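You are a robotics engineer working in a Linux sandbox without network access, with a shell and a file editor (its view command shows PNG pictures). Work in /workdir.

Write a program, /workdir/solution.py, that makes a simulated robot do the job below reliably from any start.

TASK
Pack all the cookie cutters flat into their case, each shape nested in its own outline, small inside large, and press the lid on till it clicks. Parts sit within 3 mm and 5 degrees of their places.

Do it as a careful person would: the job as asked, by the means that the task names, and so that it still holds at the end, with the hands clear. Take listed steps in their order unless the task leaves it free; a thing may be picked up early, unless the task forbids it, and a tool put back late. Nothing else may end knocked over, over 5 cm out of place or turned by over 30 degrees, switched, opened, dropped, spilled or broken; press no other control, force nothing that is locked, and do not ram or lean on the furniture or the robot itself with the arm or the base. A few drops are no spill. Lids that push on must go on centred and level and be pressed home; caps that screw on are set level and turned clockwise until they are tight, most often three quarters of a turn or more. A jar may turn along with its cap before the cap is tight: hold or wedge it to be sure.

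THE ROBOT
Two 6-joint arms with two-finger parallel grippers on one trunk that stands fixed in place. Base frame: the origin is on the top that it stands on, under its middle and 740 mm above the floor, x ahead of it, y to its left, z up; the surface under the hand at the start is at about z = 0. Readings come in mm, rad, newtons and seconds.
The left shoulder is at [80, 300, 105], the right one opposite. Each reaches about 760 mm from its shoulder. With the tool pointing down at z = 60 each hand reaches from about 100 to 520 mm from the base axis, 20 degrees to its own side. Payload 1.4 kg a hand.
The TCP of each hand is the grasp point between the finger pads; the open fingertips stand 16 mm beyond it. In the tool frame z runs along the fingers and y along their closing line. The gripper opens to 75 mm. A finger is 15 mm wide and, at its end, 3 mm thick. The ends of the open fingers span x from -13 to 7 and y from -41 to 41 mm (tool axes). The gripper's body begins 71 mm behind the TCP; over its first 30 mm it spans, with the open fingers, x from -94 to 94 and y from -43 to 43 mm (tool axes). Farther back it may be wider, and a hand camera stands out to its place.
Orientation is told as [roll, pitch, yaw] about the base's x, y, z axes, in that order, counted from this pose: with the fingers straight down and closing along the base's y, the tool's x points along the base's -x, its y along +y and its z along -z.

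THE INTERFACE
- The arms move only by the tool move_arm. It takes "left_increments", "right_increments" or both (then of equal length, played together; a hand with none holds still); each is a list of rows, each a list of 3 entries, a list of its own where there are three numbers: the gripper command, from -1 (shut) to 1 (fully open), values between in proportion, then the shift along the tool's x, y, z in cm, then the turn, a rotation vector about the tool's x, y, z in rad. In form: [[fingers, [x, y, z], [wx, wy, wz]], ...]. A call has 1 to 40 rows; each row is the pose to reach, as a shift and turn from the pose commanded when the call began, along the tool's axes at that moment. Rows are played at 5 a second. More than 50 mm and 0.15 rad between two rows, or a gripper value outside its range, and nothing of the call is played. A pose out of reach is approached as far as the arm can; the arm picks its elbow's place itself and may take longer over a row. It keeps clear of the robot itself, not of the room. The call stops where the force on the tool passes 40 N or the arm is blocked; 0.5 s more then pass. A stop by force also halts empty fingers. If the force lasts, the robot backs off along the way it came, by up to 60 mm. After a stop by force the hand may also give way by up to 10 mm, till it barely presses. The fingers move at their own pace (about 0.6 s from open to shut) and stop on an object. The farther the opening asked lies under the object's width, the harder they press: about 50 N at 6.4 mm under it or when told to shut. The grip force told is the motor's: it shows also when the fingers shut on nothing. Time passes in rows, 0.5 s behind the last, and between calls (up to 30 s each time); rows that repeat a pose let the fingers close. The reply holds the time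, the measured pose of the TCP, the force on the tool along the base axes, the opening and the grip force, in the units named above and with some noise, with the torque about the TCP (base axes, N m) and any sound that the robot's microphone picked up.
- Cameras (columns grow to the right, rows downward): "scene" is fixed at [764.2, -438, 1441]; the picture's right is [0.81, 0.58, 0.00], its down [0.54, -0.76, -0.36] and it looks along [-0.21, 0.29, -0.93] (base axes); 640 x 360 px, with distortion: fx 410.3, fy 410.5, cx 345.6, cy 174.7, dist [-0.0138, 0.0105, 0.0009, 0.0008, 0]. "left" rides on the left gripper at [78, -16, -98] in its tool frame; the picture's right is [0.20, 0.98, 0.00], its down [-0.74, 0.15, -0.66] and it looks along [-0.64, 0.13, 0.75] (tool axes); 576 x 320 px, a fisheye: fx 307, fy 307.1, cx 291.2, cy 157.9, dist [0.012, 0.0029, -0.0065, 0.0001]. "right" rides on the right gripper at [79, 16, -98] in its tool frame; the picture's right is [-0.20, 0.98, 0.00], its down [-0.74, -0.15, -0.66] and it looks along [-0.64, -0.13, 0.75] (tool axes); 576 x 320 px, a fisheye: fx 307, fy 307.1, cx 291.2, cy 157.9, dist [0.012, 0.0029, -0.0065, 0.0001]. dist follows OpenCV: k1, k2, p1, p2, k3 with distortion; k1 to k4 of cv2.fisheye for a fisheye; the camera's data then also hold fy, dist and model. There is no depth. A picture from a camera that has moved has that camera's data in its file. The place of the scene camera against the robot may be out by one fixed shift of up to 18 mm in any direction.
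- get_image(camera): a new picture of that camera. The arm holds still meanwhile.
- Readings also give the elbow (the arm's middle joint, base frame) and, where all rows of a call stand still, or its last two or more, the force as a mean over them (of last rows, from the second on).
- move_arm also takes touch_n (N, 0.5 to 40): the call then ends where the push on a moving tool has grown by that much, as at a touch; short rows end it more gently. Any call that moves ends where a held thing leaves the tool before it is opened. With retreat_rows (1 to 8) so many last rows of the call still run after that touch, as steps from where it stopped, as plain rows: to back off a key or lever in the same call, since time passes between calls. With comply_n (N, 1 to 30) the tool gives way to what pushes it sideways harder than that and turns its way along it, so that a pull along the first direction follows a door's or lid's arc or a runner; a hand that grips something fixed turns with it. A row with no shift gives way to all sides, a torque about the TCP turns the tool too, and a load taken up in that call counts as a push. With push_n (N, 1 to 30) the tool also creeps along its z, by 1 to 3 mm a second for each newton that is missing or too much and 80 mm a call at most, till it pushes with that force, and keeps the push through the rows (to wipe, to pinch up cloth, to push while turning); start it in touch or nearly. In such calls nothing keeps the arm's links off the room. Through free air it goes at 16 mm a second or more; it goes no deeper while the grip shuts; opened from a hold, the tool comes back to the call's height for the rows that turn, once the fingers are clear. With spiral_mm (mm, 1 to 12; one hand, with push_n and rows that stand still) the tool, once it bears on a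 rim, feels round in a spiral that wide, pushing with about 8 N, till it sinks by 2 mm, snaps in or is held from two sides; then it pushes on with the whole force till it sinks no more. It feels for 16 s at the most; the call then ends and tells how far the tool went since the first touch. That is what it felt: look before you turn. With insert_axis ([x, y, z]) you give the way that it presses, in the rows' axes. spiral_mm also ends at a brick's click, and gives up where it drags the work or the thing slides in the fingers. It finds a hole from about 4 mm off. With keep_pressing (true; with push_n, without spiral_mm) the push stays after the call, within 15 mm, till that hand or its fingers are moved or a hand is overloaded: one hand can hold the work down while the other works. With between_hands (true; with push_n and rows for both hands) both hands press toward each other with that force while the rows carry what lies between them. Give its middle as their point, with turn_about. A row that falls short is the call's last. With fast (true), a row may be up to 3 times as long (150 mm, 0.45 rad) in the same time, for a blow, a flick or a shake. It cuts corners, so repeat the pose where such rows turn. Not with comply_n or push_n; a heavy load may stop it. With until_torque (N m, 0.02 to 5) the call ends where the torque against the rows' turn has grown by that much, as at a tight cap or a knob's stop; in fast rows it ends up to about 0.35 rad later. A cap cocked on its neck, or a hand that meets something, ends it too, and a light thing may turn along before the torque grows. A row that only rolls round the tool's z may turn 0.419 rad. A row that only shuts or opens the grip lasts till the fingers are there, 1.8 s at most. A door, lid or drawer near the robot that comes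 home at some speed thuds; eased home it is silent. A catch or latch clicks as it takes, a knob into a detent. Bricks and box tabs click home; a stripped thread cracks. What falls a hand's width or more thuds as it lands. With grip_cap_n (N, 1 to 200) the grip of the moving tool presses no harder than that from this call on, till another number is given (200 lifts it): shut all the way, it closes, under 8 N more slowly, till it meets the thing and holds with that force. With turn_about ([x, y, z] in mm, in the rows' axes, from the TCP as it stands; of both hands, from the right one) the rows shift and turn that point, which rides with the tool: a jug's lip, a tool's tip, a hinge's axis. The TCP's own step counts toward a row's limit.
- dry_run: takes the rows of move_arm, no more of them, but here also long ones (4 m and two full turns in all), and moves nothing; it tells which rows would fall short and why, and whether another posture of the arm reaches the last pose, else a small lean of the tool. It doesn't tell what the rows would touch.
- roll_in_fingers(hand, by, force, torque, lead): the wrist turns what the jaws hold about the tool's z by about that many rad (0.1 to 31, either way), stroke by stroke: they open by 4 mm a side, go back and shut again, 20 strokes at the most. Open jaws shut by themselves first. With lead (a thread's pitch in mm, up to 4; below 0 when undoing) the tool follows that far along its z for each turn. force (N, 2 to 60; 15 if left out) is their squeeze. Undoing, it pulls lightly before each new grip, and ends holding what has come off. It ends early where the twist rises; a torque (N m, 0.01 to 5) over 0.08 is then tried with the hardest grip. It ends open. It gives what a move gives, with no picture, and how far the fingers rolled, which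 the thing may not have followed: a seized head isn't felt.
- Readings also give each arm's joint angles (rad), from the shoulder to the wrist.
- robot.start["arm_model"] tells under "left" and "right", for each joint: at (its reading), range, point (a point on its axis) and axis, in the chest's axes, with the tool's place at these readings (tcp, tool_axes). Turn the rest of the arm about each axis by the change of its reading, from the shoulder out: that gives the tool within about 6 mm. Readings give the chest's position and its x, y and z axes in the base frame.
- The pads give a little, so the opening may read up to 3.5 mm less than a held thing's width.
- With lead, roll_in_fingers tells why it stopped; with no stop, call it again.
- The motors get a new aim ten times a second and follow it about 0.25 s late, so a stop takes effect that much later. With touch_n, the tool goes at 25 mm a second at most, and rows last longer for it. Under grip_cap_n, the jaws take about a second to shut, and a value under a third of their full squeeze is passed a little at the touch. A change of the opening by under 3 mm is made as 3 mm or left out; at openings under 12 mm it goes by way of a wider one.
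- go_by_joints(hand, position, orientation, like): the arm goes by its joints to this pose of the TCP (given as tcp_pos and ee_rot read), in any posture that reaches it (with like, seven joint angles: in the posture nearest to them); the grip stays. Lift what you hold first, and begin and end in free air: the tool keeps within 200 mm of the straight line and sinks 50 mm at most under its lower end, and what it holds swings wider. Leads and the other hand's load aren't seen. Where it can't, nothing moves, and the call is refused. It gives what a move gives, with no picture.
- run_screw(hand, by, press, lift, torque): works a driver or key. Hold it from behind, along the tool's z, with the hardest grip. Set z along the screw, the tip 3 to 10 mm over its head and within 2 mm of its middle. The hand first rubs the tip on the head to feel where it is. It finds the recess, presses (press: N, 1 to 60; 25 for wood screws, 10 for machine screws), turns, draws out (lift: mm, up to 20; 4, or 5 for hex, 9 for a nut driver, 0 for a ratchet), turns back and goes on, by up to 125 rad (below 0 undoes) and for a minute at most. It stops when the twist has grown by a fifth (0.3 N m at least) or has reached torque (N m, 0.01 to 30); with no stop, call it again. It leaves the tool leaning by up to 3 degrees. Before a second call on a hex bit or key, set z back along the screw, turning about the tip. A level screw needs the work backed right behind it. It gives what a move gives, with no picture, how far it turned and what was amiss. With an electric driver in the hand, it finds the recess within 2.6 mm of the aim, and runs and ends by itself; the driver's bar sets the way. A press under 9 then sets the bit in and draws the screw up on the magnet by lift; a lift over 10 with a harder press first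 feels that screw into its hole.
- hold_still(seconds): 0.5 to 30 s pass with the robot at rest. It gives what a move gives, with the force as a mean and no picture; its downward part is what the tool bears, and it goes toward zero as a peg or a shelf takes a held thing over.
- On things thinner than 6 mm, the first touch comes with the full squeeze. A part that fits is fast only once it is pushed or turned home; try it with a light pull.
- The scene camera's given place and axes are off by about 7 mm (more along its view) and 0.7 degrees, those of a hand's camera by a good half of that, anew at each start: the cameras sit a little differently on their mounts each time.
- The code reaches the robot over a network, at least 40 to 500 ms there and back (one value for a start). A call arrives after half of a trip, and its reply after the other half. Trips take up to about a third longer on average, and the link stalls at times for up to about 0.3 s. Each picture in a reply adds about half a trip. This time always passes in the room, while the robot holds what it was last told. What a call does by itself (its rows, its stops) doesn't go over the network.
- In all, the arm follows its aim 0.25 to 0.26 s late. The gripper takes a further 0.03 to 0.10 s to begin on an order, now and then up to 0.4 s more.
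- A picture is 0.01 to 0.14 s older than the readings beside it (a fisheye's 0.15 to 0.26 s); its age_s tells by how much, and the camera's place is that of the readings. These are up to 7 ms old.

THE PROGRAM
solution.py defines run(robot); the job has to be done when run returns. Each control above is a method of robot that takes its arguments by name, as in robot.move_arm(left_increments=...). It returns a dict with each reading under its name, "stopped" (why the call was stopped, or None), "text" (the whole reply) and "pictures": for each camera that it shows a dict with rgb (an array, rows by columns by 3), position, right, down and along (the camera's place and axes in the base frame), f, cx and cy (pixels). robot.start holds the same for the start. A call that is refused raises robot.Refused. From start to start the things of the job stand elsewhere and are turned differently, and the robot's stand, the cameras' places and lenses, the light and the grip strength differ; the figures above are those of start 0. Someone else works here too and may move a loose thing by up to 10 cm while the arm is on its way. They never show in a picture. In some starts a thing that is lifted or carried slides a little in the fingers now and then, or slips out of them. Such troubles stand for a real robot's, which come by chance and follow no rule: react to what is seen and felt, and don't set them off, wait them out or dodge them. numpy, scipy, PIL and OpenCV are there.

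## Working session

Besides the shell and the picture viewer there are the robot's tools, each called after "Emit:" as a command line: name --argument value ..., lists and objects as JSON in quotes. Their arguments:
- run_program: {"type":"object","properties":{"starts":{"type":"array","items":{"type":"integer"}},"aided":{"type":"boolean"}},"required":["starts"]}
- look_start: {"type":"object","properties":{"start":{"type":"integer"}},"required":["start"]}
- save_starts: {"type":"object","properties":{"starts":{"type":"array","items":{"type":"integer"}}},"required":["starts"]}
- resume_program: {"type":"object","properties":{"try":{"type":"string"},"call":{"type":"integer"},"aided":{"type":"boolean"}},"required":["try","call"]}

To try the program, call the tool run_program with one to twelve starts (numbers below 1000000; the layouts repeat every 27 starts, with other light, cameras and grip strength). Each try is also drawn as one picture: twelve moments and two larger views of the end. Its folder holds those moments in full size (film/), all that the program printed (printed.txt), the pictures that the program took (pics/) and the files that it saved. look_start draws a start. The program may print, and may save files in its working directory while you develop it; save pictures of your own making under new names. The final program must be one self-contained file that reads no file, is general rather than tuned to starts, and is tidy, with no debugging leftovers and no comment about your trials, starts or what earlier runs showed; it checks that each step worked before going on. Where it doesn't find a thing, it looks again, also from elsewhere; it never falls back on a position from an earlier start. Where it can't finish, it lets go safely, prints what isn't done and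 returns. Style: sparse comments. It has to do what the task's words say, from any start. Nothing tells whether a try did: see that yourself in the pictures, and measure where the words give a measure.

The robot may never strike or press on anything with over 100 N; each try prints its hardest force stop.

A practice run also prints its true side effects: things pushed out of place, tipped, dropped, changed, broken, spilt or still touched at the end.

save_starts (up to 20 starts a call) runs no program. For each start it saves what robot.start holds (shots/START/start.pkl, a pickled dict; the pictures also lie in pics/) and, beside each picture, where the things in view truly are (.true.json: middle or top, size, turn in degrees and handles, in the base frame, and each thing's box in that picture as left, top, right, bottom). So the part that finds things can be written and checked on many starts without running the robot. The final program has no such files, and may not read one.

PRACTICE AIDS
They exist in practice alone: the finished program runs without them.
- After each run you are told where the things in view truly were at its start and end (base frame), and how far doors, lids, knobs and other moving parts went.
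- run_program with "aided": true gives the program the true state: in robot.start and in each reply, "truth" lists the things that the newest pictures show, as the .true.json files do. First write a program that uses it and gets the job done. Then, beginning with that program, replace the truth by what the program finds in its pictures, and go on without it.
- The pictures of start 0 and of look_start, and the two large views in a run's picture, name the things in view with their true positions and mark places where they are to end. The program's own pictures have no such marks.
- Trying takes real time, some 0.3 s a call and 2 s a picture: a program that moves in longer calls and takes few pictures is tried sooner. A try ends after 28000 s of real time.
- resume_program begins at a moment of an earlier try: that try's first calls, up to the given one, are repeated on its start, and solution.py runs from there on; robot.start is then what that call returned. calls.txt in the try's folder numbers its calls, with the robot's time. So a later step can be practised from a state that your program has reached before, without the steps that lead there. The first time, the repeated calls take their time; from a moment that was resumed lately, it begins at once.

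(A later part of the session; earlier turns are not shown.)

View /tmp/a.png

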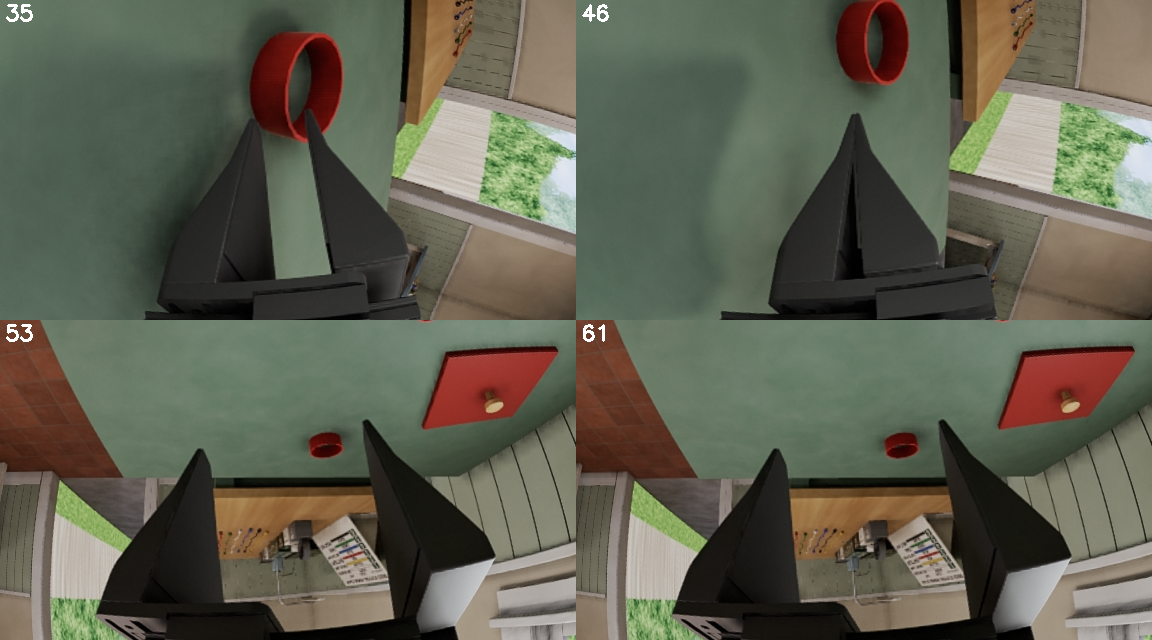

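```bash
cd /workdir && wc -l src/*.py && ls dev runs | head -120
```

```text
   124 src/10_head.py
     3 src/15_log.py
   137 src/20_parts.py
   199 src/30_view.py
    60 src/40_kin.py
   300 src/50_arm.py
    95 src/60_table.py
   412 src/62_plan.py
   438 src/70_hand.py
   283 src/75_pack.py
   154 src/80_lid.py
    12 src/90_run.py
  2217 total
dev:
__pycache__
build.sh
bundle.py
cal_case.py
cal_cut.py
calls.py
e1.py
e2.py
e3.py
e4.py
ed.py
evalset.py
fit0.py
fit1.py
harness.py
lay.py
lg.sh
lib0.py
m1.py
m2.py
m3.py
mkset.py
mont.py
ov.py
p20.py
p21.py
p8.py
p9.py
pics.py
probe_base.py
replay.py
score.py
seq.py
showlog.py
sol.py
stops.py
t10.py
t11.py
t12.py
t13.py
t14.py
t15.py
t16.py
t17.py
t18.py
t19.py
t2.py
t20.py
t21.py
t22.py
t23.py
t24.py
t25.py
t26.py
t27.py
t28.py
t29.py
t3.py
t30.py
t31.py
t32.py
t33.py
t4.py
t40.py
t41.py
t42.py
t43.py
t44.py
t45.py
t5.py
t6.py
t7.py
t8.py
t9.py
t_kin.py
t_plan.py
t_top.py
t_vis.py
tl.py
tv.py
vis0.py
vw.py

runs:
003_start7
004_start0
005_start0
006_start1
006_start24
007_start0
007_start2
008_start0
009_start0
010_start24
011_start12
011_start24
012_start22
012_start24
012_start3
013_start22
013_start24
013_start3
013_start6
014_start0
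014_start1
014_start22
014_start24
014_start8
015_start1
015_start14
015_start24
015_start28
015_start41
016_start24
016_start3
016_start6
017_start0
017_start12
017_start14
```

```bash
cd /workdir && cat src/10_head.py src/15_log.py src/20_parts.py src/30_view.py
```

```text
"""Packs nested cookie cutters into their case and presses the lid on.

Lengths are in mm, angles in rad. Poses are 4x4 matrices.
"""
import functools
import itertools

import cv2
import numpy as np
from scipy.spatial.transform import Rotation

PI = np.pi
UP = np.array([0., 0., 1.])


class Trouble(Exception):
    """A step did not work."""


# ---------------------------------------------------------------- geometry

def pose(p=(0, 0, 0), turn=(0, 0, 0)):
    T = np.eye(4)
    T[:3, :3] = cv2.Rodrigues(np.array(turn, float))[0]
    T[:3, 3] = p
    return T


def flat(x, y, yaw=0., z=0.):
    return pose((x, y, z), (0, 0, yaw))


def inv(T):
    out = np.eye(4)
    out[:3, :3] = T[:3, :3].T
    out[:3, 3] = -T[:3, 3] @ T[:3, :3]
    return out


def apply(T, X):
    return np.asarray(X, float) @ T[:3, :3].T + T[:3, 3]


def turn_of(T):
    return Rotation.from_matrix(T[:3, :3]).as_rotvec()


def twist(T):
    return np.r_[T[:3, 3], turn_of(T)]


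def yaw_of(T):
    return np.arctan2(T[1, 0] - T[0, 1], T[0, 0] + T[1, 1])


def tilt_of(T):
    return np.arccos(np.clip(T[2, 2], -1, 1))


def levelled(T, z=0.):
    return flat(T[0, 3], T[1, 3], yaw_of(T), z)


def raised(T, dz):
    return pose((0, 0, dz)) @ T


def gap(A, B):
    """Distance and angle between two poses."""
    d = twist(inv(A) @ B)
    return norm(d[:3]), norm(d[3:])


def blend(A, B, s):
    T = A @ pose(turn=s * turn_of(inv(A) @ B))
    T[:3, 3] = A[:3, 3] + s * (B[:3, 3] - A[:3, 3])
    return T


def wrap(a, period=2 * PI):
    return (a + period / 2) % period - period / 2


def norm(v):
    return np.linalg.norm(v, axis=-1)


def unit(v):
    return v / (norm(v)[..., None] + 1e-12)


def unit_at(angle):
    return np.array([np.cos(angle), np.sin(angle)])


def dot(a, b):
    return (a * b).sum(-1)


def ramp(v, low, high):
    return np.clip((v - low) / (high - low), 0, 1)


def circle(radius, count=24):
    a = np.arange(count) * 2 * PI / count
    return radius * np.c_[np.cos(a), np.sin(a)]


def square(half):
    return half * np.array([[1., 1], [-1, 1], [-1, -1], [1, -1]])


def dense(P, count):
    """A polygon with that many points on each side."""
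    return np.vstack([P + s * (np.roll(P, -1, 0) - P) for s in np.arange(count) / count])


def grown(P, d):
    """A counter-clockwise polygon with its sides moved outward by d."""
    n = unit(np.roll(P, -1, 0) - P)[:, ::-1] * [1, -1]
    m = np.roll(n, 1, 0)
    return P + d * (n + m) / (1 + dot(n, m))[:, None]


np.set_printoptions(precision=1, suppress=True, linewidth=200)  #D
LINES = []  #D
def log(*a, quiet=False): LINES.append(' '.join(f'{x:.2f}' if isinstance(x, (float, np.floating)) else str(x) for x in a))  #D
# ---------------------------------------------------------------- the parts

WALL, HEIGHT, NEST_STEP = 2., 22., 3.5
CASE_HALF, CASE_FOOT, CASE_FLOOR, CASE_RIDGE, CASE_RIM = 95.8, 3., 8., 13., 34.6
LID_HALF, LID_TOP, KNOB_RADIUS, KNOB_FOOT, KNOB_TOP = 100., 13.5, 16.2, 34., 42.
COLOURS = ('red', 'yellow', 'blue', 'white')
SIZES = ('large', 'medium', 'small', 'tiny')
POCKETS = {'star': (-45., 45.), 'heart': (45., 45.), 'round': (-45., -45.), 'square': (45., -45.)}
SYMMETRY = {'star': 5, 'heart': 1, 'round': 24, 'square': 4}


def large_outline(shape):
    if shape == 'star':
        return circle(32., 10)[:, ::-1] * [-1, 1] * np.tile([1, .6], 5)[:, None]
    if shape == 'heart':
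        a = np.linspace(-PI / 4, 3 * PI / 4, 8)
        lobe = 17.4 * np.c_[np.cos(a), np.sin(a)] + [12.3, 9.75]
        return np.vstack([[0, -27.15], lobe, lobe[-2::-1] * [-1, 1]])
    return circle(30.2) if shape == 'round' else square(25.5)


def outline_of(shape, level):
    return grown(large_outline(shape), -NEST_STEP * level)


def likeness(rgb, colour):
    """How surely pixels are of a colour, from 0 to 1."""
    r, g, b = np.moveaxis(rgb, -1, 0)
    if colour == 'red':
        return ramp((r - g - .7 * np.abs(g - b)) / (r + 15), .2, .36)
    if colour == 'yellow':
        return ramp((np.minimum(g, .95 * r) - b - 2 * np.maximum(g - r, 0)) / (r + 15), .17, .3)
    if colour == 'blue':
        return ramp((b - (r + g) / 2) / (b + 15), .16, .3)
    return ramp((r + b - 1.9 * g) / (g + 15), -.12, 0) * ramp(g, 70, 130)


HUE = {'red': (1, -.6, -.6), 'yellow': (.5, .5, -1.2), 'blue': (-1.2, 0, 1),
       'white': (.5, 0, .5), 'brown': (-.33, -.33, -.33), 'wood': (0, .7, .3)}


class Body:
    """Upright walls, with sample points on the edges that a picture can show.

    A ring is (outline, wall, foot, top, colour, kind). The top of a 'thin'
    ring shows as one bright band; 'ridge' and 'box' rings show as outlines
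    against what lies behind them, a box only on its outside.
    """

    def __init__(self, rings, spacing=2.5):
        rows, walls = [], []

        def along(P):
            e = np.roll(P, -1, 0) - P
            length = norm(e)
            count = np.maximum(1, np.round((length - 1.5) / spacing).astype(int))
            i = np.repeat(np.arange(len(P)), count)
            f = np.concatenate([(np.arange(k) + .5) / k - .5 for k in count])
            t = unit(e)[i]
            p = P[i] + e[i] / 2 + t * (f * np.maximum(length[i] - 1.5, 0))[:, None]
            return p, t, t[:, ::-1] * [1, -1]

        def add(p, z, tangent, face, other, width=0.):
            zero = np.zeros((len(p), 1))
            vectors = [np.c_[v, zero] if v.ndim == 2 else zero + v for v in (tangent, face, other)]
            rows.append(np.c_[p, zero + z, np.hstack(vectors), zero + width, zero + HUE[colour]])

        for outline, wall, foot, top, colour, kind in rings:
            if kind == 'thin':
                p, t, n = along(grown(outline, -wall / 2))
                add(p, top, t, n, UP, wall)
                self.colour = colour
            for P, side in ((outline, 1), (grown(outline, -wall), -1)):
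                walls.append(np.c_[P, np.roll(P, -1, 0) - P, np.tile([foot, top], (len(P), 1))])
                if kind == 'box' and side < 0:
                    continue
                p, t, n = along(P)
                add(p, foot, t, side * n, -UP)
                if kind != 'thin':
                    add(p, top, t, side * n, UP)
                if side > 0:
                    n = unit(np.roll(P, -1, 0) - P)[:, ::-1] * [1, -1]
                    for z in np.arange(foot + 3, top - 3, 3.2):
                        add(P, z, UP, n, np.roll(n, 1, 0))
        rows = np.vstack(rows)
        self.points, self.tangent, self.face, self.other = np.split(rows[:, :12], 4, axis=1)
        self.width, self.hue = rows[:, 12], rows[:, 13:]
        self.start, self.run, self.span = np.split(np.vstack(walls), 3, axis=1)

    def hides(self, eye, X, beyond):
        """Whether a wall cuts the sight lines from eye to X, up to that share of their length."""
        D, w, e = X - eye, self.start - eye[:2], self.run
        det = np.outer(D[:, 0], e[:, 1]) - np.outer(D[:, 1], e[:, 0]) + 1e-9
        t = (w[:, 0] * e[:, 1] - w[:, 1] * e[:, 0]) / det
        u = (np.outer(D[:, 1], w[:, 0]) - np.outer(D[:, 0], w[:, 1])) / det
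        z = eye[2] + t * D[:, 2:]
        return ((u >= 0) & (u <= 1) & (t > 0) & (t < beyond)
                & (z > self.span[:, 0]) & (z < self.span[:, 1])).any(1)

    def visible(self, eye):
        """The samples that show from eye, and the way out of the body across each."""
        V = eye - self.points
        i = np.flatnonzero(((dot(V, self.face) > 0) != (dot(V, self.other) > 0)) | (self.width > 0))
        band, X = self.width[i] > 0, self.points[i]
        out = unit(np.cross(self.tangent[i], V[i]))
        out *= np.sign(dot(out, self.face[i] + self.other[i] * ~band[:, None]))[:, None]
        ok = np.empty(len(i), bool)
        ok[band] = ~self.hides(eye, X[band], .995)
        ok[~band] = ~self.hides(eye, (X + .7 * out)[~band], 2) & ~self.hides(eye, X[~band], .97)
        return i[ok], out[ok]


@functools.lru_cache(None)
def case_body():
    rings = [(grown(large_outline(shape), 5.1) + at, 3.5, CASE_FLOOR, CASE_RIDGE, 'brown', 'ridge')
             for shape, at in POCKETS.items()]
    return Body(rings + [(square(CASE_HALF), 3., CASE_FOOT, CASE_RIM, 'white', 'box')], 3.5)


class LidBody(Body):
    def hides(self, eye, X, beyond):
        t = (LID_TOP - eye[2]) / (X[:, 2] - eye[2])
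        hit = eye + t[:, None] * (X - eye)
        return super().hides(eye, X, beyond) | (t > 0) & (t < min(beyond, .99)) & (np.abs(hit[:, :2]).max(1) < LID_HALF)


@functools.lru_cache(None)
def lid_body():
    return LidBody([(square(LID_HALF), LID_HALF - 1, 0., LID_TOP, 'red', 'box'),
                    (circle(KNOB_RADIUS), KNOB_RADIUS - 1, KNOB_FOOT, KNOB_TOP, 'wood', 'box')], 3.5)


@functools.lru_cache(None)
def cutter_body(shape, level):
    return Body([(outline_of(shape, level), WALL, 0., HEIGHT, COLOURS[level], 'thin')], 2.)


# ---------------------------------------------------------------- pictures

BLUR, PALM_ROW = 1.15, 270


class View:
    """A picture with its camera. Poses of things are told in the camera's frame."""

    def __init__(self, picture):
        self.rgb = np.asarray(picture['rgb'], np.float32)
        self.size = np.array(self.rgb.shape[1::-1])
        self.focal = np.array([picture['f'], picture.get('fy', picture['f'])])
        self.centre = np.array([picture['cx'], picture['cy']])
        self.dist = np.r_[picture.get('dist', []), np.zeros(5)]
        self.fisheye = picture.get('model') == 'fisheye'
        u, _, vt = np.linalg.svd(np.array([picture[k] for k in ('right', 'down', 'along')]).T)
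        self.told = pose(picture['position'])
        self.told[:3, :3] = u @ vt
        self.blocked = np.zeros(self.rgb.shape[:2], np.float32)
        self.mount, self.slot = np.eye(4), 0.

    def pixel(self, X):
        k = self.dist
        if self.fisheye:
            r = norm(X[..., :2]) + 1e-9
            a = np.arctan2(r, X[..., 2])
            s = np.minimum(a * a, 2.)
            a = a * (1 + s * (k[0] + s * (k[1] + s * (k[2] + s * k[3]))))
            return X[..., :2] * (a / r)[..., None] * self.focal + self.centre
        x, y = X[..., 0] / X[..., 2], X[..., 1] / X[..., 2]
        s = x * x + y * y
        g = 1 + s * (k[0] + s * (k[1] + s * k[4]))
        return np.stack([x * g + 2 * k[2] * x * y + k[3] * (s + 2 * x * x),
                         y * g + 2 * k[3] * x * y + k[2] * (s + 2 * y * y)], -1) * self.focal + self.centre

    def ray(self, uv):
        m = (np.asarray(uv, float) - self.centre) / self.focal
        for _ in range(6):
            r = norm(m)[..., None] + 1e-9
            X = np.concatenate([m * np.sin(r) / r, np.cos(r)] if self.fisheye else [m, r * 0 + 1], -1)
            m = m + (uv - self.pixel(X)) / self.focal
        return unit(X)

    def on_plane(self, camera, uv, z):
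        d = self.ray(uv) @ camera[:3, :3].T
        return camera[:3, 3] + d * (z - camera[2, 3]) / np.minimum(d[..., 2:], -1e-3)

    def inside(self, uv, margin=0):
        return ((uv > margin) & (uv < self.size - 1 - margin)).all(-1)

    def paint(self, solids, corner=(0, 0), size=None, zoom=1):
        """Mask of convex solids, each given by its corners."""
        mask = np.zeros(np.array(self.size if size is None else size)[::-1] * zoom, np.uint8)
        for uv in ((self.pixel(np.asarray(solids)) - corner + .5) * zoom - .5) * 16:
            cv2.fillConvexPoly(mask, cv2.convexHull(uv.round().astype(np.int32)), 1, cv2.LINE_8, 4)
        return mask

    def samples(self, body, T, others=()):
        """The body's edge samples in open view: numbers, pixels and outward normals."""
        i, out = body.visible(inv(T)[:3, 3])
        X = apply(T, body.points[i])
        uv = self.pixel(X)
        n = unit(self.pixel(X + .1 * body.tangent[i] @ T[:3, :3].T) - uv)[:, ::-1] * [1, -1]
        out = out @ T[:3, :3].T
        n *= np.sign(dot(self.pixel(X + .1 * out) - uv, n))[:, None]
        ok = self.inside(uv, 4)
        between_fingers = (np.abs(apply(self.mount, X)[:, 1]) < self.slot) & (uv[:, 1] < PALM_ROW)
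        ok[ok] = between_fingers[ok] | (self.blocked[tuple(uv[ok, ::-1].round().astype(int).T)] == 0)
        for other, place in others:
            back = inv(place)
            for side in (-1.3, 1.3):
                ok[ok] = ~other.hides(back[:3, 3], apply(back, (X + side * out)[ok]), .99)
        return i[ok], uv[ok], n[ok]

    def edges(self, body, T, reach, others=(), glossy=False):
        """Seeks each sample's edge along its normal, up to reach pixels away."""
        i, uv, n = self.samples(body, T, others)
        if len(i) < 8:
            return i[:0], uv[:0], n[:0], len(i)
        band = body.width[i] > 0
        side = apply(T, body.points[i] + body.face[i] * body.width[i, None] / 2)
        half = np.where(band, np.maximum(np.abs(dot(self.pixel(side) - uv, n)), .9), 0)
        shifts = np.arange(-reach - .5, reach + .51, .5)
        steps = np.arange(-reach - 7, reach + 7.01, .5)
        line = uv[:, None] + steps[:, None] * n[:, None]
        across = (n[:, ::-1] * [1, -1])[:, None]
        profile = sum(cv2.remap(self.rgb, (line + k * across).astype(np.float32), None, cv2.INTER_CUBIC,
                                borderMode=cv2.BORDER_REPLICATE) for k in (-1, 0, 1)) / 3
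        slope = np.gradient(profile, .5, axis=1)
        x = (steps - shifts[:, None]).astype(np.float32)
        outer, inner = (np.exp(-.5 * ((x - h[:, None, None].astype(np.float32)) / BLUR) ** 2) @ slope / 2
                        for h in (half, -half))
        overlap = np.exp(-(np.maximum(half, .9) / BLUR) ** 2)[:, None]
        power = dot(outer, outer)
        both = (power + dot(inner, inner) - 2 * overlap * dot(outer, inner)) / (1 - overlap ** 2)
        power = np.where(band[:, None], both, power)
        gate = ramp(-dot(outer, body.hue[i][:, None]) / np.sqrt(power + 1), 0, .33)
        if band.any():
            middle = profile[band, 13:-13]
            bright = likeness(middle, body.colour) * middle.max(-1)
            gate[band] = (bright / np.maximum(bright.max(1, keepdims=True), 50)) ** 3
            if glossy:
                pale, k = profile[band].min(-1), np.arange(13, len(steps) - 13)
                aside = np.minimum(2 * half[band] + 4, 13).astype(int)[:, None]
                glare = pale[:, k] - np.maximum(*(np.take_along_axis(pale, k + way * aside, 1) for way in (-1, 1)))
                gate[band] = np.maximum(gate[band], .8 * ramp(glare, 15, 45) * ramp(pale[:, k], 90, 140))
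        peak = (power[:, 1:-1] >= power[:, :-2]) & (power[:, 1:-1] > power[:, 2:])
        score = peak * (np.sqrt(power) * gate * np.exp(-.5 * (shifts / reach) ** 2))[:, 1:-1]
        j, k = score.argmax(1) + 1, np.arange(len(i))
        a, b, c = power[k, j - 1], power[k, j], power[k, j + 1]
        shift = shifts[j] + np.clip(.25 * (a - c) / (a - 2 * b + c - 1e-6), -.5, .5)
        ok = score.max(1) > 6
        return i[ok], (uv + shift[:, None] * n)[ok], n[ok], len(i)

    def fit(self, body, T, spread, reaches=(6, 4, 3, 2, 2), others=()):
        """Fits the body's pose to its edges, starting from T, which is good to spread in its own axes."""
        fit = self.fit_edges(body, T, spread, reaches, others, False)
        if fit.share < .85 and body.width.any():
            glossy = self.fit_edges(body, T, spread, reaches, others, True)
            return glossy if glossy.share > fit.share + .04 else fit
        return fit

    def fit_edges(self, body, T, spread, reaches, others, glossy):
        start, prior = T, np.diag(1 / np.array(spread, float) ** 2)
        for reach in reaches:
            i, uv, n, count = self.edges(body, T, reach, others, glossy)
            if len(i) < 8:
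                return Fit(start, 0., 0, prior)
            P = body.points[i]
            for _ in range(3):
                miss = dot(self.pixel(apply(T, P)) - uv, n)
                G = (dot(self.pixel(apply(T, P + .01 * np.eye(3)[:, None])) - uv, n) - miss).T / .01
                J = np.c_[G, np.cross(P, G)]
                weight = 1 / ((reach / 5) ** 2 + miss ** 2) / 2
                H = (J.T * weight) @ J + prior
                d = -np.linalg.solve(H, J.T @ (weight * miss) + prior @ twist(inv(start) @ T))
                T = T @ pose(d[:3], d[3:])
        good = int((np.abs(miss) < .7).sum())
        return Fit(T, good / count, good, H)

    def slide(self, body, T, reach, others=()):
        """T swung about the camera to where the body's outline meets most edges."""
        i, uv, n = self.samples(body, T, others)
        keep = (body.width[i] == 0) | (dot(inv(T)[:3, 3] - body.points[i], body.face[i]) < 0)
        i, uv, n = i[keep], uv[keep], n[keep]
        span = np.arange(-reach, reach + 1, 2.)
        grid = np.stack(np.meshgrid(span, span), -1).reshape(-1, 2)
        score = np.zeros(len(grid))
        for hue in np.unique(body.hue[i], axis=0):
            k = (body.hue[i] == hue).all(1)
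            plane = cv2.GaussianBlur(self.rgb @ -hue.astype(np.float32), (0, 0), 2)
            slope = np.dstack(np.gradient(plane)[::-1]) * (1 - self.blocked[..., None])
            seen = cv2.remap(slope, (uv[k][:, None] + grid).astype(np.float32), None, cv2.INTER_LINEAR)
            score += np.clip(dot(seen, n[k][:, None]), -8, 8).sum(0)
        middle = uv.mean(0) if len(uv) else self.centre
        return pose(turn=np.cross(self.ray(middle), self.ray(middle + grid[score.argmax()]))) @ T

    def guess_cutters(self, camera, level, shapes, near, radius, foot, covers):
        """Shapes and poses whose silhouettes match the level's colour around a point, the best first."""
        scale, half = 1.5, 48
        span = np.arange(-radius // scale - half, radius // scale + half + 1) * scale
        grid = near + np.stack(np.meshgrid(span, span), -1)
        X = apply(inv(camera), np.dstack([grid, grid[..., 0] * 0 + foot + HEIGHT]))
        uv = self.pixel(X).astype(np.float32)
        shown = self.inside(uv) & (cv2.remap(self.blocked, uv, None, cv2.INTER_NEAREST) == 0) & ~covers(grid)
        ink = (likeness(cv2.remap(self.rgb, uv, None, cv2.INTER_LINEAR), COLOURS[level]) * shown).astype(np.float32)
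        balance = np.float32(1.5 * ink - .5 * shown)
        aside = norm(grid - near)[half:-half, half:-half] / radius
        shrink, middle = HEIGHT / (camera[2, 3] - foot), near
        for _ in range(2):
            guesses = []
            for shape in shapes:
                for yaw in np.arange(0, 2 * PI / SYMMETRY[shape] - .01, PI / 12):
                    top = grown(outline_of(shape, level), -1) @ flat(0, 0, yaw)[:2, :2].T
                    rings = [top + s * shrink * (camera[:2, 3] - middle - top) for s in np.linspace(0, 1, 14)]
                    rings = [np.int32((ring / scale + half) * 16) for ring in rings]
                    mask = cv2.polylines(np.zeros((2 * half + 1,) * 2, np.uint8), rings, True, 1, 2, shift=4)
                    halo = np.float32(cv2.dilate(mask, np.ones((11, 11), np.uint8)) - mask)
                    score = (cv2.matchTemplate(balance, np.float32(mask), cv2.TM_CCORR)
                             - cv2.matchTemplate(ink, halo, cv2.TM_CCORR)) / mask.sum() - .15 * aside
                    at = grid[half:-half, half:-half].reshape(-1, 2)[score.argmax()]
                    guesses.append((score.max(), shape, flat(*at, yaw, foot)))
            guesses.sort(key=lambda guess: -guess[0])
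            middle = guesses[0][2][:2, 3]
        return [guess[1:] for guess in guesses if guess[0] > max(.1, guesses[0][0] - .25)]


class Fit:
    def __init__(self, place, share, count, information):
        self.place, self.share, self.count, self.information = place, share, count, information

    def good(self, share=.55, count=30):
        return self.share >= share and self.count >= count


def best_fit(fits, count=30):
    return max(fits, key=lambda fit: fit.share * (fit.count > count))
```

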